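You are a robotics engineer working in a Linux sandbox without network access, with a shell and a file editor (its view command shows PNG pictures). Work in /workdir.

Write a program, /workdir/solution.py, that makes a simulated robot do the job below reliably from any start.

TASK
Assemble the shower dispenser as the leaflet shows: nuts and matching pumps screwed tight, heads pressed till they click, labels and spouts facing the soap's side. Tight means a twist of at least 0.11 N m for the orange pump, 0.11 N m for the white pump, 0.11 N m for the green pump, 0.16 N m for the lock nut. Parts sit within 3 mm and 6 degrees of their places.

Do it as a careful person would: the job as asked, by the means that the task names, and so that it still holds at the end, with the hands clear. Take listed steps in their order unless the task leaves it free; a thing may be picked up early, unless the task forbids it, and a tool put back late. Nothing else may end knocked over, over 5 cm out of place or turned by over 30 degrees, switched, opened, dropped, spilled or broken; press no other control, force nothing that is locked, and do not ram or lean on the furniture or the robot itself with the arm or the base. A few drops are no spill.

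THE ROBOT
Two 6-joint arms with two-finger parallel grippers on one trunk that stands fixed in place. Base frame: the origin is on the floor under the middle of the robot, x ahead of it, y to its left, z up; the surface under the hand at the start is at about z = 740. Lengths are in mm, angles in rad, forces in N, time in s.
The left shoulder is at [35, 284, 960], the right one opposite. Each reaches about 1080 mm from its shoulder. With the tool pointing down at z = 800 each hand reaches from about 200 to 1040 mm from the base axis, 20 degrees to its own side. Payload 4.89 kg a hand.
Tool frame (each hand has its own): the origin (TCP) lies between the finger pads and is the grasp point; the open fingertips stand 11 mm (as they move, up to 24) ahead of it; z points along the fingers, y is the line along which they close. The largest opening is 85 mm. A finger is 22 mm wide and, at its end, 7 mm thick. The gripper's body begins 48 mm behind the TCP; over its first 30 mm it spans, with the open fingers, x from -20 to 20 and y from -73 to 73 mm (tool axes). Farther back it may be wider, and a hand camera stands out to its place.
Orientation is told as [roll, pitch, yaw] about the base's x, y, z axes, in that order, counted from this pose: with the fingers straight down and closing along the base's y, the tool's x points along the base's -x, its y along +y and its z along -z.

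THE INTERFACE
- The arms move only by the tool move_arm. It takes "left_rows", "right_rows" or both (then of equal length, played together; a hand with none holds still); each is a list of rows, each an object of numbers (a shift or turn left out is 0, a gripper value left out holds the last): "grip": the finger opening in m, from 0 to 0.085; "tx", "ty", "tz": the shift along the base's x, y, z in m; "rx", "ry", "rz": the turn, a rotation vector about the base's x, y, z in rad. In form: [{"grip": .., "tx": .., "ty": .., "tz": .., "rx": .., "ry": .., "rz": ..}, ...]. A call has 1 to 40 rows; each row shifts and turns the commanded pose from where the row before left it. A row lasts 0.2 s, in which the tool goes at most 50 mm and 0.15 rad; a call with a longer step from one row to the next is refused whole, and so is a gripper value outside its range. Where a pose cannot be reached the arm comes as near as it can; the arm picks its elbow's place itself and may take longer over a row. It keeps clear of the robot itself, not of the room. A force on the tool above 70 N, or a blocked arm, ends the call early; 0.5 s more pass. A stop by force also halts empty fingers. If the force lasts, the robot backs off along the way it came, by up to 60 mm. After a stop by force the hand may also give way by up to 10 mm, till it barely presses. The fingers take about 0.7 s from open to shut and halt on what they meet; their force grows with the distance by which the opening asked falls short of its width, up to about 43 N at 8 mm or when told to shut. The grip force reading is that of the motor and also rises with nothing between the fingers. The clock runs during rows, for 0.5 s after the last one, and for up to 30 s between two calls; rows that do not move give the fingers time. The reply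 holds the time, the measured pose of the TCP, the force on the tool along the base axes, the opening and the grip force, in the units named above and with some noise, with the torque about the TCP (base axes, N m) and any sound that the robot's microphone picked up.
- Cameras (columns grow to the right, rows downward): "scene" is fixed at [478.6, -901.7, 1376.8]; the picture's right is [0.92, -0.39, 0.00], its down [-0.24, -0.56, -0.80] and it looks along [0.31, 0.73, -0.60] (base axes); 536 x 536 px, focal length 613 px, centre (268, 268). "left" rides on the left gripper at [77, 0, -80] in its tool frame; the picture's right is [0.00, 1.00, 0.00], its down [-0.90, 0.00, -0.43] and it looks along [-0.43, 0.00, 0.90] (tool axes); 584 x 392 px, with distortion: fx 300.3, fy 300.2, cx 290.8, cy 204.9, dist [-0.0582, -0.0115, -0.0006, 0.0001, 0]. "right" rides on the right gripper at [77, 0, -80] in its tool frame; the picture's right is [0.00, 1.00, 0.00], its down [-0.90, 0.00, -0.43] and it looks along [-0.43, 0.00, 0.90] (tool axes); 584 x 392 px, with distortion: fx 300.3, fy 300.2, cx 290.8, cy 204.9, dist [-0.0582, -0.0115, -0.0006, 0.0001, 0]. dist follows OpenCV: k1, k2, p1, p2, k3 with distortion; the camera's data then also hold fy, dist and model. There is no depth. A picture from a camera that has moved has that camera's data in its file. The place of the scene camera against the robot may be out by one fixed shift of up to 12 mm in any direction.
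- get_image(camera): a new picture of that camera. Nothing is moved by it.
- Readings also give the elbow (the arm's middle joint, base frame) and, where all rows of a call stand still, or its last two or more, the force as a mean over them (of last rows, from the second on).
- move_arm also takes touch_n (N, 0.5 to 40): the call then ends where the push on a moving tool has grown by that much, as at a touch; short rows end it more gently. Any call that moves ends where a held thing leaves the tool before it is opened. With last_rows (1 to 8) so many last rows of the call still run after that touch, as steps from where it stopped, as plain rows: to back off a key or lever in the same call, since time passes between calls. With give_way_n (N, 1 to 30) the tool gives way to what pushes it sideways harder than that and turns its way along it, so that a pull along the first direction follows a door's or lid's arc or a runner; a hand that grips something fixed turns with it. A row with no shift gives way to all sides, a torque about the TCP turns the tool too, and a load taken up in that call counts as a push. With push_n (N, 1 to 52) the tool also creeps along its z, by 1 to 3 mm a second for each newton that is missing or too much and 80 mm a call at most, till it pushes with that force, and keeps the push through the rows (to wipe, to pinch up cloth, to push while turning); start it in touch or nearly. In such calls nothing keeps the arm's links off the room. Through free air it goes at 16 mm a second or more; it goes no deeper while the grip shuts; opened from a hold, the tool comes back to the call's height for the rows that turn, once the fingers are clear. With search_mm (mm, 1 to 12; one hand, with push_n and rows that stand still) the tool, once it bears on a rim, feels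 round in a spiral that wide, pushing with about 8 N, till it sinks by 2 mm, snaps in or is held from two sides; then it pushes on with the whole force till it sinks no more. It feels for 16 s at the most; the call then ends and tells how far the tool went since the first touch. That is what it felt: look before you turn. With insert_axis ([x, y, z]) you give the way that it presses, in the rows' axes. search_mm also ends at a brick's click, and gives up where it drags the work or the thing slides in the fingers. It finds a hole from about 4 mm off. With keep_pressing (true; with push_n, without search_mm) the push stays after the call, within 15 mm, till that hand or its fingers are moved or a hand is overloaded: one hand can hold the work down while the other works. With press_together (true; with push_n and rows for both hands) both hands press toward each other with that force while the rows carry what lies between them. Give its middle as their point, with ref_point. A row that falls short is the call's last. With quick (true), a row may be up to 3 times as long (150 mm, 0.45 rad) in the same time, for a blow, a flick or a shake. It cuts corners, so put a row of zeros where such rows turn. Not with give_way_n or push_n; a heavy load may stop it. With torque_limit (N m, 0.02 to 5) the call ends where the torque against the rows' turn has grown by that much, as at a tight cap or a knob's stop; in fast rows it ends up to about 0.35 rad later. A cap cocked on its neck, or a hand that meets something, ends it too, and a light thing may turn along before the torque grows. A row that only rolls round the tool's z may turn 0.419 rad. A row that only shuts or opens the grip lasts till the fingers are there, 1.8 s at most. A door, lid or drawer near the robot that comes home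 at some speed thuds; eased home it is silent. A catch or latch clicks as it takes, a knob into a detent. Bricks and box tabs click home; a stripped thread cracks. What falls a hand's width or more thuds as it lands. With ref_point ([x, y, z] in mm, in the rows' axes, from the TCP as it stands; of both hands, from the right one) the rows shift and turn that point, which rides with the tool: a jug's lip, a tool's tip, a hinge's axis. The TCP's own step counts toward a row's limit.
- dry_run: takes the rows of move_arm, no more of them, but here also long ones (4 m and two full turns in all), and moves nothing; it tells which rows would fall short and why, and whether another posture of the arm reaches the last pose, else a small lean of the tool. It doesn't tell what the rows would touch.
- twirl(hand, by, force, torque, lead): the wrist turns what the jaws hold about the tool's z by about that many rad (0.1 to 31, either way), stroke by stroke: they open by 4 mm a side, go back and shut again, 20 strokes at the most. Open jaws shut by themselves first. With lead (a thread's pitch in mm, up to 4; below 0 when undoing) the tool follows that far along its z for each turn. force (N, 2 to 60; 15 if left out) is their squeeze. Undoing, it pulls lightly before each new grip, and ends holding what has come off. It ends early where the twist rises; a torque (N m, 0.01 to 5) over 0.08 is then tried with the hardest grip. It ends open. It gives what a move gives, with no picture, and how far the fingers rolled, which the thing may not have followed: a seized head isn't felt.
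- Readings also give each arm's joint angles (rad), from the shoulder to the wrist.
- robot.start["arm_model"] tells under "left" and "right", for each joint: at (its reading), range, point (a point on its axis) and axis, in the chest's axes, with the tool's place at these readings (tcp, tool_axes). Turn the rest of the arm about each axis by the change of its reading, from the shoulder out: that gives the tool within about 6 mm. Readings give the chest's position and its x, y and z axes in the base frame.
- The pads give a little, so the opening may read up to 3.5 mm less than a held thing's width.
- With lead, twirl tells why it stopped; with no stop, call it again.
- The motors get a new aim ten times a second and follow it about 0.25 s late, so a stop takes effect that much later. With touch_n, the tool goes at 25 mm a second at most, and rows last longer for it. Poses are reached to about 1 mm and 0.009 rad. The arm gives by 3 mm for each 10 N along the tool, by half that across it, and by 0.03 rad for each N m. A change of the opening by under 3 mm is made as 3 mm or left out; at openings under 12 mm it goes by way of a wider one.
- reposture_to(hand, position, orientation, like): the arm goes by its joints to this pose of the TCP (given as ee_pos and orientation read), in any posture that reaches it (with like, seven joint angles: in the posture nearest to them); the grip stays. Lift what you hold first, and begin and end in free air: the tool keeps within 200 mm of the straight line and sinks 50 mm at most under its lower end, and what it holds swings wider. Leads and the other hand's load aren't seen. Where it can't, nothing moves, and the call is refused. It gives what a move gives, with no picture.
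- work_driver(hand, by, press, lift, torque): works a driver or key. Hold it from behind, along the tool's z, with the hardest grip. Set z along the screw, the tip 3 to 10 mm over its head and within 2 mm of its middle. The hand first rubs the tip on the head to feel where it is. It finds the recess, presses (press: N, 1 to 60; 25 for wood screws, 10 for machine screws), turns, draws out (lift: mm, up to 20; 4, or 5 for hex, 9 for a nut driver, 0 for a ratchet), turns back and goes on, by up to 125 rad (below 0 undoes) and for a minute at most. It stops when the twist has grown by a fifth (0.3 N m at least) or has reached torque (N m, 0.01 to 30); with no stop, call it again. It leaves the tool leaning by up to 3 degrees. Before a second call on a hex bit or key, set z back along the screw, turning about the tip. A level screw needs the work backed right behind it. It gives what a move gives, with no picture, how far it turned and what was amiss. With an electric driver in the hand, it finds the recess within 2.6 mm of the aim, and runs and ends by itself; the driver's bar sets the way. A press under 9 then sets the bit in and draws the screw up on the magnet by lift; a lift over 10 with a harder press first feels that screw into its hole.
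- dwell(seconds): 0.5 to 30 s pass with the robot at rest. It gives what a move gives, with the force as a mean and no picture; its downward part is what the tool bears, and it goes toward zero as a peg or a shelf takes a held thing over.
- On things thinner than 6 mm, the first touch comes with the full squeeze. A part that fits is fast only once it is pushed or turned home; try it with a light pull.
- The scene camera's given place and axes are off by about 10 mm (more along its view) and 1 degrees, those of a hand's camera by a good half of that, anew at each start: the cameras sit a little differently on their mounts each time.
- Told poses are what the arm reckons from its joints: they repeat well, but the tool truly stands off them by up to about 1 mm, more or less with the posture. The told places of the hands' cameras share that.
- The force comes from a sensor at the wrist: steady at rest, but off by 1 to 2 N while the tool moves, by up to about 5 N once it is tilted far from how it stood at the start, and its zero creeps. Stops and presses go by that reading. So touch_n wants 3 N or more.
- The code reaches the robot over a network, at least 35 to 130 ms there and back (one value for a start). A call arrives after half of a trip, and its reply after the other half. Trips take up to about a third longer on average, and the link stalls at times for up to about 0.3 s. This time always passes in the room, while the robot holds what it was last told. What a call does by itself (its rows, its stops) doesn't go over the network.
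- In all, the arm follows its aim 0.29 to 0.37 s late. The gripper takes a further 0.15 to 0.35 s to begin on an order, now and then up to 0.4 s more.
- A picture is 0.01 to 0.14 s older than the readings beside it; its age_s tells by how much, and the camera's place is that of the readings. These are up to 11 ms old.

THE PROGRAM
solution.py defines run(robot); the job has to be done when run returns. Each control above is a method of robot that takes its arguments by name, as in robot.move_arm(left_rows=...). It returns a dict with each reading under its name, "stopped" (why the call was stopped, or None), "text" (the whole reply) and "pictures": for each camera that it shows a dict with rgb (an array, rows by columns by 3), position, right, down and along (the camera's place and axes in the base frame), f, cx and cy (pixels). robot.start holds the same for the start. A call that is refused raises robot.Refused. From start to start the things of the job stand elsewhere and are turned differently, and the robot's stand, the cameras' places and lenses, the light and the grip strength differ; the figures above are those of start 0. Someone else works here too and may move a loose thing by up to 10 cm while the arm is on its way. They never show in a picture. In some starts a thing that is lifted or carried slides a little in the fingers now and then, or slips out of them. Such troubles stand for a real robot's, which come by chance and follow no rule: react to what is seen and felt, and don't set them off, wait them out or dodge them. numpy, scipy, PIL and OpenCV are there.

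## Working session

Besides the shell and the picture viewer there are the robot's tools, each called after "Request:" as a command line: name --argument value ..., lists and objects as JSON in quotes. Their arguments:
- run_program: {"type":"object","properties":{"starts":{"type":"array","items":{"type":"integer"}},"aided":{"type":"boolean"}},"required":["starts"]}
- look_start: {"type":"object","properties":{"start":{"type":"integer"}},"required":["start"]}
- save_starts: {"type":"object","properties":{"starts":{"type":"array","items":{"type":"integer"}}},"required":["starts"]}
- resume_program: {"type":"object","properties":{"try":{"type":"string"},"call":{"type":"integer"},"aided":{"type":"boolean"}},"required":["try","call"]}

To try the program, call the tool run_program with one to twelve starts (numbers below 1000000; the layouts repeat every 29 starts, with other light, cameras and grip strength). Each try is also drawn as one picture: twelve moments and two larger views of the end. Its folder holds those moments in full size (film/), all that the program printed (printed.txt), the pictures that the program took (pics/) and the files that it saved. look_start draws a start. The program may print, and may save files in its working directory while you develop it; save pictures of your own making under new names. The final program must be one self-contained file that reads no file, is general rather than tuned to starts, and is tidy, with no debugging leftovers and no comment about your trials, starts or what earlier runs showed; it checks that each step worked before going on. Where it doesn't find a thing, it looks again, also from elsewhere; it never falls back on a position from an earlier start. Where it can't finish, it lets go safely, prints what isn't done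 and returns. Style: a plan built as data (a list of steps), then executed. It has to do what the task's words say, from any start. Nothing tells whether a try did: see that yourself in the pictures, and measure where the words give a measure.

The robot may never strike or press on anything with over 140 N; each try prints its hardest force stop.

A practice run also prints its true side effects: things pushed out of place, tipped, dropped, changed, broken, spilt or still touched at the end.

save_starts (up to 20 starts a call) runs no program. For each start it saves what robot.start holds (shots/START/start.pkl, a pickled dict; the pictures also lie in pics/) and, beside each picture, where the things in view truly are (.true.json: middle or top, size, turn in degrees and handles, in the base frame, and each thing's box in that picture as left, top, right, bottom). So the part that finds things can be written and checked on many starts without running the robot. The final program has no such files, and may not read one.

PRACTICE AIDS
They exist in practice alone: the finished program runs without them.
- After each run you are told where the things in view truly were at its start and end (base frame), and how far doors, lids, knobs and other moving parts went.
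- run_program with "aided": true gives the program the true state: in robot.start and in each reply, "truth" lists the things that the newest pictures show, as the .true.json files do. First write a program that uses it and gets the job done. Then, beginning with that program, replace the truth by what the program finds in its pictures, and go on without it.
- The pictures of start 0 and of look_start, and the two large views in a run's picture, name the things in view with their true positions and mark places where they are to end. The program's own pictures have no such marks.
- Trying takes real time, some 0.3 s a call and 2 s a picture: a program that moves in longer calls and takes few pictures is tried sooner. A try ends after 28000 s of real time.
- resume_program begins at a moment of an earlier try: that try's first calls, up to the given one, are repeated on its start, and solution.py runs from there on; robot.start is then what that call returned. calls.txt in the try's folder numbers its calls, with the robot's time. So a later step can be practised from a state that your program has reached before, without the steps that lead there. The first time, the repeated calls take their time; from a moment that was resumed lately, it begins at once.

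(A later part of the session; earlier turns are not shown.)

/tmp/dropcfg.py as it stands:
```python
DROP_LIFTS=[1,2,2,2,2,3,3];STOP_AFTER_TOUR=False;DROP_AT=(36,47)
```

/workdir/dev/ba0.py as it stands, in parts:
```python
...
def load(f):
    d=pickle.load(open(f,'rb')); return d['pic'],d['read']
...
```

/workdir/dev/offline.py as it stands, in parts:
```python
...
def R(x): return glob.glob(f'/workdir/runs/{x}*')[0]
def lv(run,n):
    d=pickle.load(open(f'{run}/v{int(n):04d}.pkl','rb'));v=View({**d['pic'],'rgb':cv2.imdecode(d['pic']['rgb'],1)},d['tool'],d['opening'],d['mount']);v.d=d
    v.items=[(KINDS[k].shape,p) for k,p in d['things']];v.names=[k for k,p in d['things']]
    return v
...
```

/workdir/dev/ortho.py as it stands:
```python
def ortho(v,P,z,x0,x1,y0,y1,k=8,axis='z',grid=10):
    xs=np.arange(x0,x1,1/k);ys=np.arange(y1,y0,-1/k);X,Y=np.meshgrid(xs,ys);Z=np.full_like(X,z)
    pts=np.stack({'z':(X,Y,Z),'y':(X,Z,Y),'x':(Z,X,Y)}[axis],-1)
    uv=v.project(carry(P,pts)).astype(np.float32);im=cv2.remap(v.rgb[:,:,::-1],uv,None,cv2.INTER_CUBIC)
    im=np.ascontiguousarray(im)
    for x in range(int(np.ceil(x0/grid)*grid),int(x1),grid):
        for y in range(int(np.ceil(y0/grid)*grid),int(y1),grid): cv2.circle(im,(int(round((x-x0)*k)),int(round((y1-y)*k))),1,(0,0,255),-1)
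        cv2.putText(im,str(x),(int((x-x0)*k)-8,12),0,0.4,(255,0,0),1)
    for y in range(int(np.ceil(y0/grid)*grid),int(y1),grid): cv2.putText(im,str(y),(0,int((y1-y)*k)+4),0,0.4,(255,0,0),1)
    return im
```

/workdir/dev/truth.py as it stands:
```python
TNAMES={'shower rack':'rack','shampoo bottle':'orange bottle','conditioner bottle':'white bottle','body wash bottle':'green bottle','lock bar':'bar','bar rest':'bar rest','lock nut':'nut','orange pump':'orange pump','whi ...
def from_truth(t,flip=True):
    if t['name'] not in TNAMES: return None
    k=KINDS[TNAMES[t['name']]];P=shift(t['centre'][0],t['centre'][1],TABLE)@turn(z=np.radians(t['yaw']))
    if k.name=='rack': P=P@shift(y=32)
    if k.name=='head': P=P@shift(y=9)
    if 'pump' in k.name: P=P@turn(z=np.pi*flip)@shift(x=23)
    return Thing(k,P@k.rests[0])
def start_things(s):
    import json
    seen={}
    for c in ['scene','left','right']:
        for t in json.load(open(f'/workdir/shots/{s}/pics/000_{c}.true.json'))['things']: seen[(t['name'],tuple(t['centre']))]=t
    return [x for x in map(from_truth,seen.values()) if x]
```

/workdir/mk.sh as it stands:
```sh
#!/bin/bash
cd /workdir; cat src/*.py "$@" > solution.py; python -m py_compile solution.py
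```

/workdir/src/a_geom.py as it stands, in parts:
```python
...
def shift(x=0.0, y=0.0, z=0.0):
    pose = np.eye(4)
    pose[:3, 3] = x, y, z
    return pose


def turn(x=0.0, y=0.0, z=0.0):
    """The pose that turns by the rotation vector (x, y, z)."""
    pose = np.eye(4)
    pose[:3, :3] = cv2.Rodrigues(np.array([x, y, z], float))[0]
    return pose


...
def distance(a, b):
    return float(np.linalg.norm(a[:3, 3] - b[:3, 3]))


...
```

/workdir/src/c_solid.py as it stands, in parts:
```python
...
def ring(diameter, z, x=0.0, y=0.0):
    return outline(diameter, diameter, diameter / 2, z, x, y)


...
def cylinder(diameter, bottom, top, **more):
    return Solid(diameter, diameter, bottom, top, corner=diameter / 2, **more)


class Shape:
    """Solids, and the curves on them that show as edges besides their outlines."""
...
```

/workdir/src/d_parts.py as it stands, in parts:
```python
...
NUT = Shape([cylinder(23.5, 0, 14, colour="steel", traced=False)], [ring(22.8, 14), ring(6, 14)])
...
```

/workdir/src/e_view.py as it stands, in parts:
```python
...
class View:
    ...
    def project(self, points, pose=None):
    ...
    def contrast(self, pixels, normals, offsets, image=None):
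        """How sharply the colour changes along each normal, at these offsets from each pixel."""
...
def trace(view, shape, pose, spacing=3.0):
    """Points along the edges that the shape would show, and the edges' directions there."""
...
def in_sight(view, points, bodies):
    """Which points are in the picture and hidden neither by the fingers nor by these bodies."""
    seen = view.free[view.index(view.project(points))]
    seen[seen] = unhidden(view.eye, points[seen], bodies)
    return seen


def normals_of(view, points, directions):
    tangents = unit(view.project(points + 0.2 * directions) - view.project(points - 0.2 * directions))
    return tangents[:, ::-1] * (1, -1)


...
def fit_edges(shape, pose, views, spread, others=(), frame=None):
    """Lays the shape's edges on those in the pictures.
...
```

View /workdir/pics/m.png

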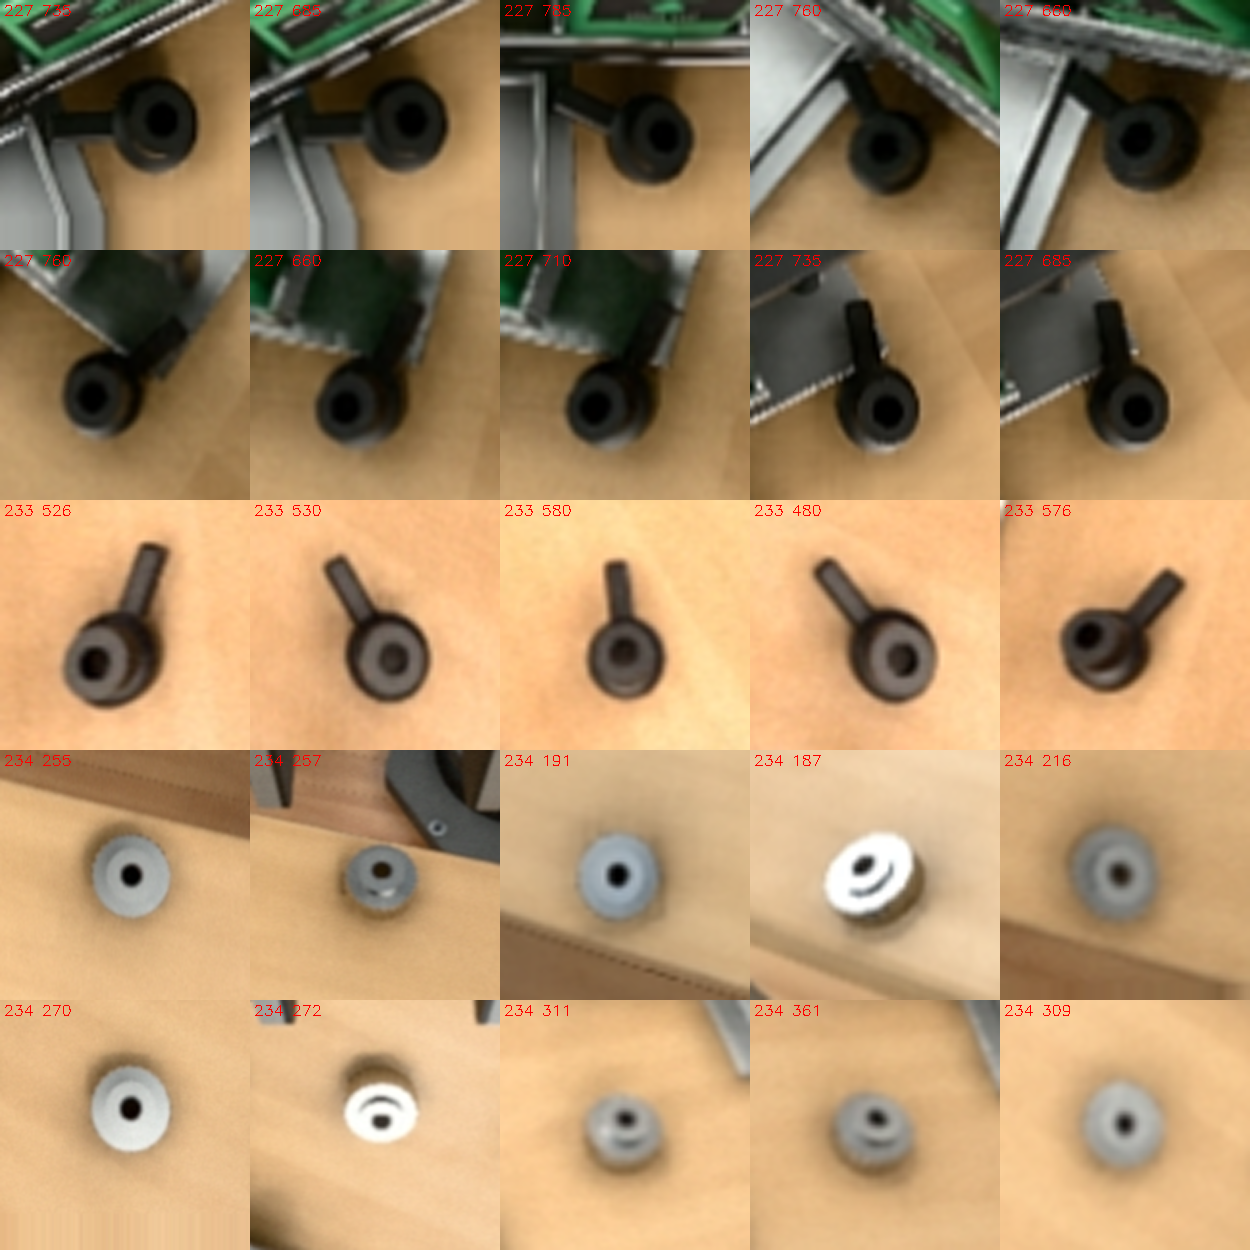

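```bash
cd /workdir; cat src/b_kin.py src/c_solid.py; sed -n 20,99p src/a_geom.py; grep -h "slipped" runs/03[3-6]_*/printed.txt | sed 's/.*Mishap: //' | sort | uniq -c | sort -rn; for r in runs/03[346]_*; do echo -n "$(grep -c slipped $r/printed.txt) "; done
```

```text
# ---------------------------------------------------------------- the arms' kinematics

class Kinematics:
    """One arm with its elbow up. Its joints: heading, shoulder, elbow, pitch, swing, roll."""

    def __init__(self, model, chest):
        points = np.array(model["point"]) + chest
        lateral = unit(model["axis"][1])
        self.base = points[0]
        self.offset = (points[5] - points[0]) @ lateral
        self.upper_offset = (points[1] - points[0]) @ lateral
        self.fore_offset = (points[3] - points[0]) @ lateral
        self.upper = np.linalg.norm(np.cross(points[3] - points[1], lateral))
        self.fore = np.linalg.norm(np.cross(points[4] - points[3], lateral))
        wrist = np.array(model["axis"][5])
        self.link = abs((points[6] - points[5]) @ wrist)
        self.hand = np.linalg.norm(np.cross(np.array(model["tcp"]) + chest - points[5], wrist))
        self.roll_limit = model["range"][6][1] - 0.08

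    def joints(self, poses):
        """Joint angles for a stack of tool poses, and which poses are well within reach."""
        poses = np.asarray(poses).reshape(-1, 4, 4)
        along = poses[:, :3, 2]
        wrist = poses[:, :3, 3] - self.hand * along - self.base
        radius = np.sqrt(np.maximum(wrist[:, 0] ** 2 + wrist[:, 1] ** 2 - self.offset ** 2, 1.0))
        heading = np.arctan2(wrist[:, 1], wrist[:, 0]) - np.arctan2(self.offset, radius)
        forward, lateral = self._plane(heading)
        link = unit(np.cross(along, lateral))
        pitch = np.arctan2(link[:, 2], (link * forward).sum(1))
        swing = np.arcsin(np.clip((along * lateral).sum(1), -1, 1))
        out, up = radius - self.link * np.cos(pitch), wrist[:, 2] - self.link * np.sin(pitch)
        cosine = (out ** 2 + up ** 2 - self.upper ** 2 - self.fore ** 2) / (2 * self.upper * self.fore)
        elbow = np.arccos(np.clip(cosine, -1, 1))
        shoulder = np.arctan2(out, up) - np.arctan2(self.fore * np.sin(elbow),
                                                    self.upper + self.fore * np.cos(elbow))
        roll = np.arctan2((poses[:, :3, 1] * link).sum(1), -(poses[:, :3, 0] * link).sum(1))
        fine = ((elbow > 0.22) & (elbow < 2.65) & (abs(swing) < 1.15) & (abs(roll) < self.roll_limit)
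                & (pitch > -1.0) & (pitch < 1.5))
        return np.stack([heading, shoulder, elbow, pitch, swing, roll], 1), fine

    def poses(self, joints):
        return self._chain(joints)[0]

    def within_reach(self, pose):
        """The pose, rolled back and shifted toward the arm's base, or from it, as far as it takes."""
        roll = self.joints(pose)[0][0, 5]
        pose = pose @ turn(z=np.clip(roll, 0.02 - self.roll_limit, self.roll_limit - 0.02) - roll)
        inward = unit((self.base - pose[:3, 3]) * (1, 1, 0))
        tries = [shift(*inward * step) @ pose for step in sorted(range(-100, 200, 4), key=abs)]
        return tries[self.joints(tries)[1].argmax()]

    def sweep(self, start, end):
        """Poses from start (left out) to end, a row apart, along which all joints turn evenly."""
        ends = self.joints([start, end])[0]
        path = self.poses(np.linspace(*ends, 41))
        moves = np.linalg.norm(np.diff(path[:, :3, 3], axis=0), axis=1)
        turns = [np.linalg.norm(rotation_between(a, b)) for a, b in zip(path, path[1:])]
        count = int(np.ceil(40 * max(moves.max() / 40, max(turns) / 0.135)))
        return list(self.poses(np.linspace(*ends, max(count, 1) + 1))[1:-1]) + [end]

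    def bulk(self, joints):
        """Spheres that cover the arm from shoulder to flange: centres per posture, and radii."""
        _, ends = self._chain(joints)
        centres, radii = [], []
        for start, end, radius, count in ends:
            for share in np.linspace(0, 1, count):
                centres.append(start + (end - start) * share)
                radii.append(radius)
        return np.stack(centres, 1), np.array(radii)

    @staticmethod
    def _plane(heading):
        cos, sin, zero = np.cos(heading), np.sin(heading), np.zeros_like(heading)
        return np.stack([cos, sin, zero], 1), np.stack([-sin, cos, zero], 1)

    def _chain(self, joints):
        heading, shoulder, elbow, pitch, swing, roll = np.asarray(joints).reshape(-1, 6).T
        forward, lateral = self._plane(heading)

        def sloped(angle):
            return forward * np.sin(angle)[:, None] + UP * np.cos(angle)[:, None]

        knee = self.base + self.upper * sloped(shoulder)
        tip = knee + self.fore * sloped(shoulder + elbow)
        link = sloped(np.pi / 2 - pitch)
        wrist = tip + self.offset * lateral + self.link * link
        along = np.cross(lateral, link) * np.cos(swing)[:, None] + lateral * np.sin(swing)[:, None]
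        side = np.cross(link, along)
        poses = np.tile(np.eye(4), (len(heading), 1, 1))
        poses[:, :3, 1] = side * np.cos(roll)[:, None] + link * np.sin(roll)[:, None]
        poses[:, :3, 2] = along
        poses[:, :3, 0] = np.cross(poses[:, :3, 1], along)
        poses[:, :3, 3] = wrist + self.hand * along
        inward = np.sign(self.offset) * lateral
        upper, fore, outer = (lateral * o for o in (self.upper_offset, self.fore_offset, self.offset))
        return poses, [(self.base + upper, knee + upper, 62, 7), (knee + fore, tip + fore, 48, 8),
                       (tip + fore - 25 * inward, tip + outer, 46, 4),
                       (tip + outer - 25 * link, wrist, 46, 4), (wrist - 25 * along, wrist + 100 * along, 45, 5)]


# ---------------------------------------------------------------- shapes

FAR = 25.0  # larger gaps are all alike


def outline(length, width, corner, z, x=0.0, y=0.0):
    """A closed rectangle with round corners, level at height z."""
    points = []
    for quarter, (sx, sy) in enumerate(((1, 1), (-1, 1), (-1, -1), (1, -1))):
        for angle in (quarter + np.linspace(0, 1, 7 if corner else 1)) * np.pi / 2:
            points.append((x + sx * (length / 2 - corner) + corner * np.cos(angle),
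                           y + sy * (width / 2 - corner) + corner * np.sin(angle), z))
    return np.array(points + points[:1])


def ring(diameter, z, x=0.0, y=0.0):
    return outline(diameter, diameter, diameter / 2, z, x, y)


class Solid:
    """An upright block with round corners and, by `edge`, a rounded top and bottom."""

    def __init__(self, length, width, bottom, top, corner=0.0, edge=0.0, x=0.0, y=0.0, colour=None, traced=True,
                 blends=False):
        self.middle = np.array([x, y, (bottom + top) / 2])
        self.half = np.array([length, width, top - bottom]) / 2
        self.corner, self.colour = corner, colour
        self.traced = traced  # its outline shows as an edge
        self.blends = blends  # it looks like the table, and things may lie on it
        layers = []
        for angle in np.linspace(0, np.pi / 2, 4 if edge else 1):
            inset, rise = edge * (1 - np.cos(angle)), edge * (1 - np.sin(angle))
            for z in (bottom + rise, top - rise):
                layers.append(outline(length - 2 * inset, width - 2 * inset, max(corner - inset, 0), z, x, y))
        self.points = np.unique(np.vstack(layers).round(4), axis=0)
        self.faces = np.unique(ConvexHull(self.points).equations.round(3), axis=0)

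    def gap(self, points):
        """The signed distance of points, given in the solid's frame."""
        def outside(a, b):
            return np.hypot(a.clip(0), b.clip(0)) + np.maximum(a, b).clip(max=0)

        x, y, z = np.moveaxis(abs(points - self.middle) - self.half, -1, 0)
        return outside(outside(x + self.corner, y + self.corner) - self.corner, z)

    def samples(self):
        """Points that fill the solid evenly."""
        axes = [np.linspace(-half, half, int(half / 7) + 2) for half in self.half]
        grid = np.stack(np.meshgrid(*axes), -1).reshape(-1, 3)
        return self.middle + grid - unit(grid * (1, 1, 0)) * self.gap(self.middle + grid).clip(0)[:, None]

    def hides(self, eye, points):
        """Which points lie behind or inside this solid as seen from the eye."""
        rays = points - eye
        radius = np.linalg.norm(self.half)
        near = np.flatnonzero(np.linalg.norm(np.cross(unit(rays), self.middle - eye), axis=1) < radius)
        hidden = np.zeros(len(points), bool)
        if len(near):
            speed = rays[near] @ self.faces[:, :3].T
            speed[abs(speed) < 1e-9] = 1e-9
            time = -(self.faces[:, :3] @ eye + self.faces[:, 3] + 0.35) / speed
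            enter = np.where(speed < 0, time, 0).max(1)
            hidden[near] = enter < np.where(speed > 0, time, 1).min(1).clip(max=1)
        return hidden


def cylinder(diameter, bottom, top, **more):
    return Solid(diameter, diameter, bottom, top, corner=diameter / 2, **more)


class Shape:
    """Solids, and the curves on them that show as edges besides their outlines."""

    def __init__(self, solids, curves=()):
        self.solids, self.curves = solids, curves
        corners = np.vstack([solid.points for solid in solids])
        self.low, self.high = corners.min(0), corners.max(0)
        self.middle = (self.low + self.high) / 2
        self.points = np.vstack([solid.samples() for solid in solids])
        self.spheres = np.pad(self.points, ((0, 0), (0, 1)))
        self.radii = np.linalg.norm(np.cross((corners - self.middle)[:, None], np.eye(3)), axis=-1).max(0)
        self.flip = shift(*solids[0].middle) @ turn(y=np.pi) @ shift(*-solids[0].middle)  # end for end
        self.colours = {colour for solid in solids for colour in (solid.colour or "").split()}

    def skin(self, count, random):
        """Points spread over the surface, counted from the middle, and the normals there."""
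        hulls = [ConvexHull(solid.points) for solid in self.solids]
        corners = np.vstack([hull.points[hull.simplices] for hull in hulls]) - self.middle
        areas = np.linalg.norm(np.cross(corners[:, 1] - corners[:, 0], corners[:, 2] - corners[:, 0]), axis=1)
        chosen = np.searchsorted(np.cumsum(areas), (np.arange(count) + 0.5) / count * areas.sum())
        return (np.einsum("nk,nkj->nj", random.dirichlet(np.ones(3), count), corners[chosen]),
                np.vstack([hull.equations[:, :3] for hull in hulls])[chosen])

    def gaps(self, pose, spheres):
        """How far each sphere is from the shape at this pose; FAR where it is nowhere near."""
        gaps = np.full(len(spheres), FAR)
        corners = carry(pose, list(itertools.product(*zip(self.low, self.high))))
        near = np.arange(len(spheres))
        for axis in (1, 0, 2):
            at, reach = spheres[near, axis], spheres[near, 3] + FAR
            near = near[(at > corners[:, axis].min() - reach) & (at < corners[:, axis].max() + reach)]
        if len(near):
            local = carry(inverse(pose), spheres[near, :3])
            gaps[near] = np.min([solid.gap(local) for solid in self.solids], 0) - spheres[near, 3]
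        return gaps


class Failed(Exception):
    """A step did not work."""


# ---------------------------------------------------------------- poses

def shift(x=0.0, y=0.0, z=0.0):
    pose = np.eye(4)
    pose[:3, 3] = x, y, z
    return pose


def turn(x=0.0, y=0.0, z=0.0):
    """The pose that turns by the rotation vector (x, y, z)."""
    pose = np.eye(4)
    pose[:3, :3] = cv2.Rodrigues(np.array([x, y, z], float))[0]
    return pose


def inverse(pose):
    result = np.eye(4)
    result[:3, :3] = pose[:3, :3].T
    result[:3, 3] = -pose[:3, :3].T @ pose[:3, 3]
    return result


def carry(pose, points):
    return np.asarray(points, float) @ pose[:3, :3].T + pose[:3, 3]


def carry_spheres(poses, spheres):
    """The spheres (x, y, z, radius) at each of these poses."""
    poses = np.asarray(poses).reshape(-1, 4, 4)
    centres = spheres[:, :3] @ poses[:, :3, :3].transpose(0, 2, 1) + poses[:, None, :3, 3]
    return np.concatenate([centres, np.broadcast_to(spheres[:, 3:], (*centres.shape[:2], 1))], 2)


def rotation_between(start, end):
    return Rotation.from_matrix(end[:3, :3] @ start[:3, :3].T).as_rotvec()


def distance(a, b):
    return float(np.linalg.norm(a[:3, 3] - b[:3, 3]))


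def yaw_of(pose):
    return float(np.arctan2(pose[1, 0], pose[0, 0]))


def wrap(angle):
    return (angle + np.pi) % (2 * np.pi) - np.pi


def unit(vectors):
    vectors = np.asarray(vectors, float)
    return vectors / np.maximum(np.linalg.norm(vectors, axis=-1, keepdims=True), 1e-9)


def between(start, end, share):
    pose = turn(*rotation_between(start, end) * share) @ start
    pose[:3, 3] = start[:3, 3] + (end - start)[:3, 3] * share
    return pose


def levelled(pose, middle):
    """The pose turned about this point of its frame till the axis that is most nearly upright is so."""
    axis = pose[:3, abs(pose[2, :3]).argmax()]
    pivot = carry(pose, middle)
    return shift(*pivot) @ turn(*np.cross(axis * np.sign(axis[2]), UP)) @ shift(*-pivot) @ pose


def line(start, end, step=20.0, angle=0.1):
    """Poses along the straight line from start (left out) to end."""
    count = int(max(distance(start, end) / step, np.linalg.norm(rotation_between(start, end)) / angle)) + 1
    return [between(start, end, number / count) for number in range(1, count + 1)]


DOWN = turn(y=np.pi)  # the tool at orientation [0, 0, 0]
      5 the soap slipped out of the fingers
      4 the nut slipped out of the fingers
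      4 the bar slipped out of the fingers
      3 the white bottle slipped out of the fingers
      3 the orange bottle slipped out of the fingers
      3 the head slipped out of the fingers
      2 the white pump slipped out of the fingers
0 0 1 0 0 0 0 0 0 3 0 0 2 0 0 0 1 2 0 0 1 0 0 0 3 3 0 2 1 0 2 1 0 0 1 0 
```

```bash
cd /workdir; cat dev/mkdrop.sh; ls dev; cat dev/drop*.py | head -80; python - <<'E'
import json,glob
d=json.load(open(sorted(glob.glob('/workdir/shots/0/pics/*scene*.true.json'))[0]))
for t in (d if isinstance(d,list) else d.get('things',d)):
    print(t if not isinstance(t,dict) else {k:v for k,v in t.items() if k!='box'})
E
```

```text
#!/bin/bash
# usage: mkdrop.sh "lifts" stop_after_tour
cd /workdir; echo "DROP_LIFTS=[$1];STOP_AFTER_TOUR=$2;DROP_AT=(${3:-6,50})" > /tmp/dropcfg.py
./mk.sh dev/log.py /tmp/dropcfg.py dev/drop.py
aided.py
all.sh
ba0.py
ba1.py
base0.py
both.sh
cal005.pkl
cal007.pkl
cam.py
common.py
crop.py
drop.py
dry.py
dry2.py
e1.py
e10.py
e11.py
e12.py
e13.py
e14.py
e15.py
e2.py
e3.py
e4.py
e5.py
e6.py
e7.py
e8.py
e9.py
ed.py
fall.py
fing.py
fing2.py
g2.py
gather.py
headtest.py
inhand.py
last_good.py
lg.sh
lib.py
log.py
meas.py
mkdrop.sh
mont.py
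mosaic.py
offline.py
ortho.py
ov_bar.pkl
ov_bottle.pkl
ov_dish.pkl
ov_head.pkl
ov_holder.pkl
ov_nut.pkl
ov_pump.pkl
ov_rack.pkl
ov_soap.pkl
res.sh
show.py
soaptest.py
t1.py
t1.txt
t2.py
t3.py
tcal.py
tfind.py
tkin.py
tplan.py
truth.py
tsph.py
tune.py
tunelib.py
x1.py
x10.py
x11.py
x12.py
x13.py
x14.py
x15.py
x16.py
x17.py
x18.py
x19.py
x2.py
x20.py
x21.py
x22.py
x23.py
x24.py
x25.py
x26.py
x27.py
x28.py
x3.py
x30.py
x31.py
x32.py
x33.py
x4.py
x5.py
x6.py
x7.py
x8.py
x9.py

# practice only: lets a carried thing fall at a random moment
_D={'rows':0,'done':bool(RESUME),'rng':np.random.default_rng()}
_D['lift']=int(_D['rng'].choice(DROP_LIFTS));_D['at']=int(_D['rng'].integers(*DROP_AT));_D['loads']=[]
_rows=Hand.rows
def rows(self,rows,**o):
    if self.load and not _D['done'] and 'tx' in rows[0]:
        if self.load not in _D['loads']: _D['loads'].append(self.load)
        if len(_D['loads'])>=_D['lift']:
            k=_D['at']-_D['rows'];_D['rows']+=len(rows)
            if k<len(rows):
                _D['done']=True;k=max(k,0);rows=rows[:k+3];rows[k]={**rows[k],'grip':(self.load.grasp.width+6)/1000}
                _rows(self,rows,**o);self.aim=self.pose;note('DROP',self.load.thing.kind.name,self.pose[:3,3],_D['lift'],_D['at'])
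                print('Done: dropped',self.load.thing.kind.name,self.pose[:3,3].round())
                _rows(self,[{'tz':0.0}]*3);self.load.thing.last,self.load=self.pose@self.load.hold,None
                raise Failed('the held thing left the tool')
    return _rows(self,rows,**o)
Hand.rows=rows
_call2=Link.call
def call(self,control,**a):
    r=_call2(self,control,**a)
    if control=='get_image' and r.get('truth'): pickle.dump(r['truth'],open(f"t{_S['n']:04d}.pkl",'wb'))
    return r
Link.call=call
class Stop(Exception): pass
if STOP_AFTER_TOUR:
    _tour=Lookout.tour
    def tour(self):
        if _D['done']:
            W=self.world
            pickle.dump(dict(things=[(t.kind.name,t.pose,t.seat) for t in W.things],mounts=[h.mount for h in self.hands],wall=W.wall,side=W.side,table=W.table,tours=self.tours,n=_S['n'],done=_S['done']-1,model=self.hands[0].link.readings['arm_model']),open(f"s{_S['n']:04d}.pkl",'wb'))
        v=_tour(self)
        if _D['done']: raise Stop
        return v
    Lookout.tour=tour
_run2=run
def run(robot):
    try: _run2(robot)
    except Stop: pass
_att2=Job.attempt
def attempt(self,*a):
    r=_att2(self,*a)
    if _D['done']: self.leave();print('Done: step finished');raise Stop
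    return r
Job.attempt=attempt
{'name': 'shower rack', 'centre': [781.0, -106.0, 803.0], 'size': [280.0, 136.0, 126.0], 'yaw': -82.0, 'tilt': 0, 'foot_top_z': [740.0, 866.0]}
{'name': 'shampoo bottle', 'centre': [741.0, -596.0, 803.0], 'size': [48.0, 48.0, 126.0], 'yaw': 176.0, 'tilt': 0, 'foot_top_z': [740.0, 866.0]}
{'name': 'conditioner bottle', 'centre': [841.0, -534.0, 803.0], 'size': [48.0, 48.0, 126.0], 'yaw': 175.0, 'tilt': 0, 'foot_top_z': [740.0, 866.0]}
{'name': 'body wash bottle', 'centre': [792.0, -391.0, 803.0], 'size': [48.0, 48.0, 126.0], 'yaw': -164.0, 'tilt': 0, 'foot_top_z': [740.0, 866.0]}
{'name': 'lock bar', 'centre': [662.0, 96.0, 754.0], 'size': [280.0, 40.0, 5.0], 'yaw': -87.0, 'tilt': 0, 'foot_top_z': [752.0, 757.0]}
{'name': 'teal soap dish', 'centre': [856.0, 133.0, 748.0], 'size': [75.0, 54.0, 16.0], 'yaw': -107.0, 'tilt': 0, 'foot_top_z': [740.0, 756.0]}
{'name': 'pink soap', 'centre': [766.0, 180.0, 751.0], 'size': [62.0, 40.0, 22.0], 'yaw': -94.0, 'tilt': 0, 'foot_top_z': [740.0, 762.0]}
{'name': 'orange pump', 'centre': [790.0, -467.0, 754.0], 'size': [29.0, 29.0, 97.0], 'yaw': 179.0, 'tilt': 90, 'foot_top_z': [740.0, 769.0]}
{'name': 'pump head', 'centre': [776.0, 275.0, 750.0], 'size': [24.0, 42.0, 21.0], 'yaw': 79.0, 'tilt': 0, 'foot_top_z': [740.0, 761.0]}
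{'name': 'white pump', 'centre': [889.0, -370.0, 754.0], 'size': [29.0, 29.0, 97.0], 'yaw': -144.0, 'tilt': 90, 'foot_top_z': [740.0, 769.0]}
{'name': 'pump head', 'centre': [957.0, 153.0, 750.0], 'size': [24.0, 42.0, 21.0], 'yaw': -133.0, 'tilt': 0, 'foot_top_z': [740.0, 761.0]}
{'name': 'green pump', 'centre': [639.0, -104.0, 754.0], 'size': [29.0, 29.0, 97.0], 'yaw': 138.0, 'tilt': 90, 'foot_top_z': [740.0, 769.0]}
{'name': 'pump head', 'centre': [960.0, -83.0, 750.0], 'size': [24.0, 42.0, 21.0], 'yaw': -150.0, 'tilt': 0, 'foot_top_z': [740.0, 761.0]}
{'name': 'lock nut', 'centre': [641.0, -273.0, 747.0], 'size': [24.0, 24.0, 14.0], 'yaw': 53.0, 'tilt': 0, 'foot_top_z': [740.0, 754.0]}
{'name': 'lock nut', 'centre': [608.0, 12.0, 747.0], 'size': [24.0, 24.0, 14.0], 'yaw': 89.0, 'tilt': 0, 'foot_top_z': [740.0, 754.0]}
{'name': 'pump holder', 'centre': [711.0, -403.0, 777.0], 'size': [190.0, 70.0, 74.0], 'yaw': -90.0, 'tilt': 0, 'foot_top_z': [740.0, 814.0]}
```

```bash
cd /workdir; export OMP_NUM_THREADS=1 OPENBLAS_NUM_THREADS=1; cat > dev/x34.py <<'E'
exec(open('/workdir/dev/offline.py').read())
run=R('036_start234');c=np.array([685.,29,750])
ns=[n for n in sorted(int(f[-8:-4]) for f in glob.glob(run+'/v*.pkl')) if 267<=n<=420]
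V=[lv(run,n) for n in ns];V=[v for v in V if in_sight(v,c[None],[it for it in v.items if it[0] is not NUT])[0]]
V=sorted(V,key=lambda v:np.linalg.norm(v.eye-c))[:8];print([round(np.linalg.norm(v.eye-c)) for v in V])
OVER=shift(z=14)@turn(y=np.pi);res=[]
for h in (3,4,5,6):
  for d in (12,13,14,15,16):
    for D in (22.4,23.2):
      S=Shape([cylinder(23.5,h,14,traced=False),cylinder(d,0,h,traced=False)],[ring(D,h),ring(d,0),ring(6,0)])
      p,sh=fit_edges(S,shift(685,29,740)@OVER,V,(3,3,0,0,0,0))
      # mean contrast on the model's edges
      cs=[]
      for v in V:
        pts,di=trace(v,S,p);s=in_sight(v,pts,[(S,p)]);cs.append(v.contrast(v.project(pts[s]),normals_of(v,pts[s],di[s]),np.zeros(1)).mean())
      res.append((round(np.mean(cs),2),round(sh,2),h,d,D,p[:3,3].round(1)))
for r in sorted(res,key=lambda r:-r[0])[:12]: print(r)
_,_,h,d,D,p=max(res,key=lambda r:r[0])
S=Shape([cylinder(23.5,h,14,traced=False),cylinder(d,0,h,traced=False)],[ring(D,h),ring(d,0),ring(6,0)]);p=shift(*p[:2],740)@OVER
rows=[[],[]]
for v in V[:4]:
    s=int(45*300/np.linalg.norm(v.eye-c));px=v.project(c);k=310/s
    im=cv2.resize(cv2.getRectSubPix(v.rgb,(s,s),tuple(map(float,px)))[...,::-1],(310,310),interpolation=cv2.INTER_CUBIC);rows[0].append(im.copy())
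    pts,di=trace(v,S,p,1.5);q=(v.project(pts[in_sight(v,pts,[(S,p)])])-px)*k+154.5
    for a in q: cv2.circle(im,tuple(a.round().astype(int)),1,(0,0,255),-1)
    rows[1].append(im)
cv2.imwrite('/workdir/pics/m.png',np.vstack([np.hstack(r) for r in rows]))
E
python dev/x34.py; grep -n "twirl\|search\|lowered" runs/036_start227/log.txt | sed -n 1,40p | cut -c1-330 | grep -n "^[0-9]*:\[2[56]"; python - <<'E'
import pickle
m=pickle.load(open('/workdir/shots/0/start.pkl','rb'))['arm_model']['left'];print(m['range'])
E
```

```text
[183, 199, 363, 368, 380, 383, 384, 386]
(np.float32(26.18), 0.65, 5, 14, 22.4, array([684.9,  29.1, 754. ]))
(np.float32(26.16), 0.66, 4, 14, 22.4, array([684.7,  29.2, 754. ]))
(np.float32(26.04), 0.64, 4, 13, 22.4, array([684.6,  29.3, 754. ]))
(np.float32(25.93), 0.64, 5, 13, 22.4, array([684.8,  29.2, 754. ]))
(np.float32(25.8), 0.65, 4, 14, 23.2, array([684.9,  29.2, 754. ]))
(np.float32(25.75), 0.64, 6, 14, 22.4, array([685.,  29., 754.]))
(np.float32(25.64), 0.64, 4, 13, 23.2, array([684.8,  29.3, 754. ]))
(np.float32(25.56), 0.66, 5, 14, 23.2, array([685.1,  29.1, 754. ]))
(np.float32(25.54), 0.64, 5, 15, 22.4, array([685.1,  29.1, 754. ]))
(np.float32(25.5), 0.64, 6, 15, 22.4, array([685.3,  29. , 754. ]))
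(np.float32(25.44), 0.62, 3, 13, 22.4, array([684.5,  29.3, 754. ]))
(np.float32(25.38), 0.63, 3, 14, 22.4, array([684.6,  29.3, 754. ]))
14:161:[260 742s] lowered [-0.11  0.17 14.5 ]
15:162:[261 749s] move_arm {'push_n': 8, 'search_mm': 3, 'insert_axis': [0, 0, -1]} -> [794.6, -92.0, 883.6] [-0.002, -0.007, 0.531] 22.1 {'stopped': 'stopped in row 3 (right hand): it sank and bears again, or is held from two sides; the commanded pose is now the measured one'}
16:163:[261 749s] search [[-0.2, -0.2, -0.2]]  it sank and bears again, or is held fro [1.9 0.3 1.7]
17:165:[262 750s] lowered [-0.61 -0.63  5.6 ]
18:166:[263 814s] twirl {'hand': 'right', 'by': 31.0, 'force': 15, 'torque': 0.22, 'lead': 1.0} -> [795.2, -91.4, 880.1] [0.005, -0.009, -2.438] 33.9 {'fingers rolled': 18.675, 'strokes': 7}
19:167:[263 814s] twirled 2.44
20:168:[264 876s] twirl {'hand': 'right', 'by': 17.335264659184503, 'force': 15, 'torque': 0.22, 'lead': 1.0} -> [795.2, -91.6, 876.9] [-0.014, -0.003, -2.44] 33.9 {'fingers rolled': 15.708, 'strokes': 6}
21:169:[264 876s] twirled -0.76
22:170:[265 898s] twirl {'hand': 'right', 'by': 6.0, 'force': 15, 'torque': 0.22, 'lead': 0.0} -> [794.8, -91.3, 876.5] [0.012, 0.012, 0.703] 25.0 {'fingers rolled': 3.142, 'strokes': 2, 'stopped': 'the force on the tool passed its limit at 70 N (the readings are from after the stop); the commanded pose is now the measured one'}
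23:171:[265 898s] twirled -1.16
[[-2.96706, 2.96706], [-1.65806, 1.95477], [0.0, 0.0], [0.03491, 2.86234], [-1.15192, 4.76475], [-2.96706, 2.96706], [-3.05433, 3.05433]]
```

View /workdir/pics/m.png

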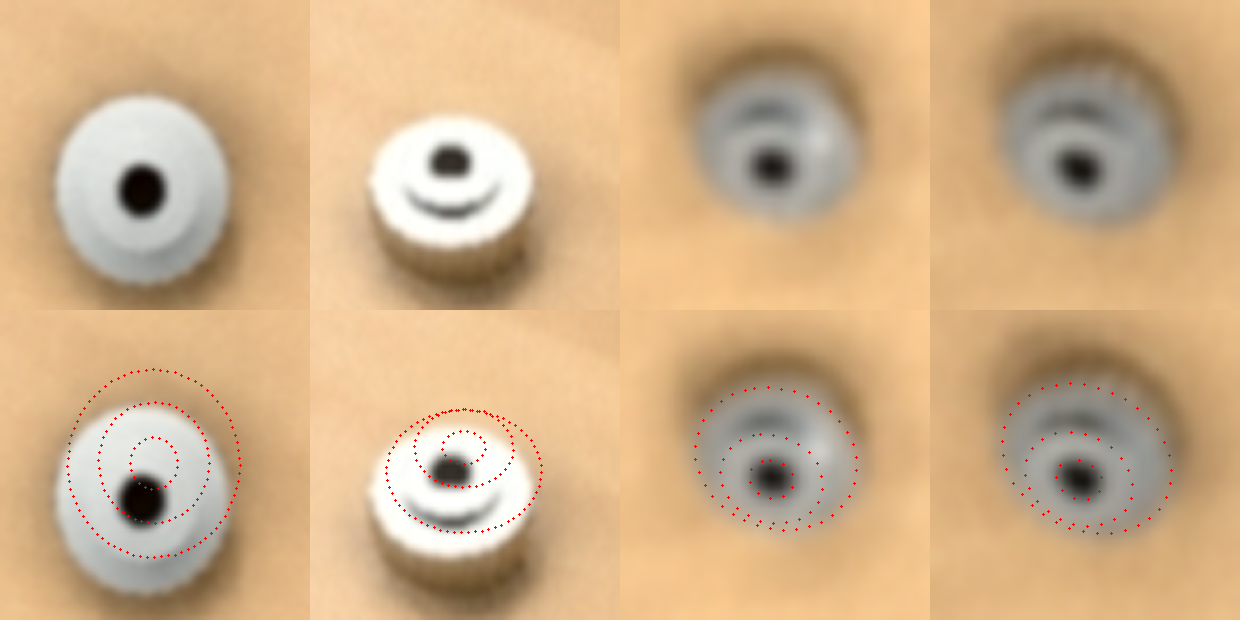

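```bash
cd /workdir; export OMP_NUM_THREADS=1 OPENBLAS_NUM_THREADS=1; cat > dev/x35.py <<'E'
exec(open('/workdir/dev/offline.py').read())
run=R('036_start234')
sets=[([lv(run,n) for n in (255,257)],(612,-120)),([lv(run,n) for n in (270,272)],(683,30))]
OVER=shift(z=14)@turn(y=np.pi);res=[]
for h in (3,4,5):
  for d in (13,14,15):
    for D in (22.4,22.8,23.2):
      S=Shape([cylinder(23.5,h,14,traced=False),cylinder(d,0,h,traced=False)],[ring(D,h),ring(d,0),ring(6,0)])
      cs=[];o=[]
      for V,xy in sets:
        p,sh=fit_edges(S,shift(*xy,740)@OVER,V,(4,4,0,0,0,0));o+=[round(sh,2),p[:2,3].round(1)]
        for v in V:
          pts,di=trace(v,S,p);s=in_sight(v,pts,[(S,p)]);cs.append(v.contrast(v.project(pts[s]),normals_of(v,pts[s],di[s]),np.zeros(1)).mean())
      res.append((round(float(np.mean(cs)),2),h,d,D,o))
for r in sorted(res,key=lambda r:-r[0])[:8]: print(r)
for name,cur in (('full',[ring(22.4,4),ring(14,0),ring(6,0)]),('noboss',[ring(22.4,4),ring(6,0)])):
  S=Shape([cylinder(23.5,4,14,traced=False),cylinder(14,0,4,traced=False)],cur+[ring(22.8,14),ring(6,14)])
  for V,xy in sets: print(name,[round(fit_edges(S,shift(*xy,740)@r,V,(4,4,0,0,0,0))[1],2) for r in (OVER,shift())])
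  for r,ns in (('036_start234',(151,153)),('036_start227',(247,249)),('036_start233',(215,217))):
    V=[lv(R(r),n) for n in ns];p=min([p for k,p in V[0].d['things'] if k=='nut'],key=lambda p:distance(p,V[1].tool))
    print('  upright',[round(fit_edges(s,p@r,V,(4,4,0,0,0,0))[1],2) for s,r in ((S,OVER),(S,shift()),(NUT,shift()))])
E
python dev/x35.py
```

```text
(35.1, 4, 14, 22.8, [0.92, array([ 614.8, -118.1]), 0.84, array([680.3,  28.2])])
(35.04, 4, 14, 22.4, [0.91, array([ 614.8, -118.1]), 0.84, array([680.3,  28.2])])
(34.69, 5, 14, 22.8, [0.94, array([ 614.7, -118.2]), 0.8, array([680.4,  28.2])])
(34.65, 4, 15, 22.8, [0.9, array([ 614.8, -118.1]), 0.82, array([680.3,  28.3])])
(34.64, 4, 15, 22.4, [0.87, array([ 614.8, -118.1]), 0.83, array([680.4,  28.3])])
(34.61, 5, 14, 22.4, [0.91, array([ 614.7, -118.2]), 0.77, array([680.4,  28.3])])
(34.59, 5, 15, 22.8, [0.92, array([ 614.7, -118.1]), 0.83, array([680.5,  28.3])])
(34.43, 5, 15, 22.4, [0.89, array([ 614.7, -118.1]), 0.79, array([680.5,  28.4])])
full [0.9, 0.65]
full [0.82, 0.65]
  upright [0.52, 1.0, 1.0]
  upright [0.53, 1.0, 1.0]
  upright [0.44, 1.0, 1.0]
noboss [0.92, 0.65]
noboss [0.93, 0.65]
  upright [0.7, 1.0, 1.0]
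  upright [0.66, 1.0, 1.0]
  upright [0.58, 1.0, 1.0]
```

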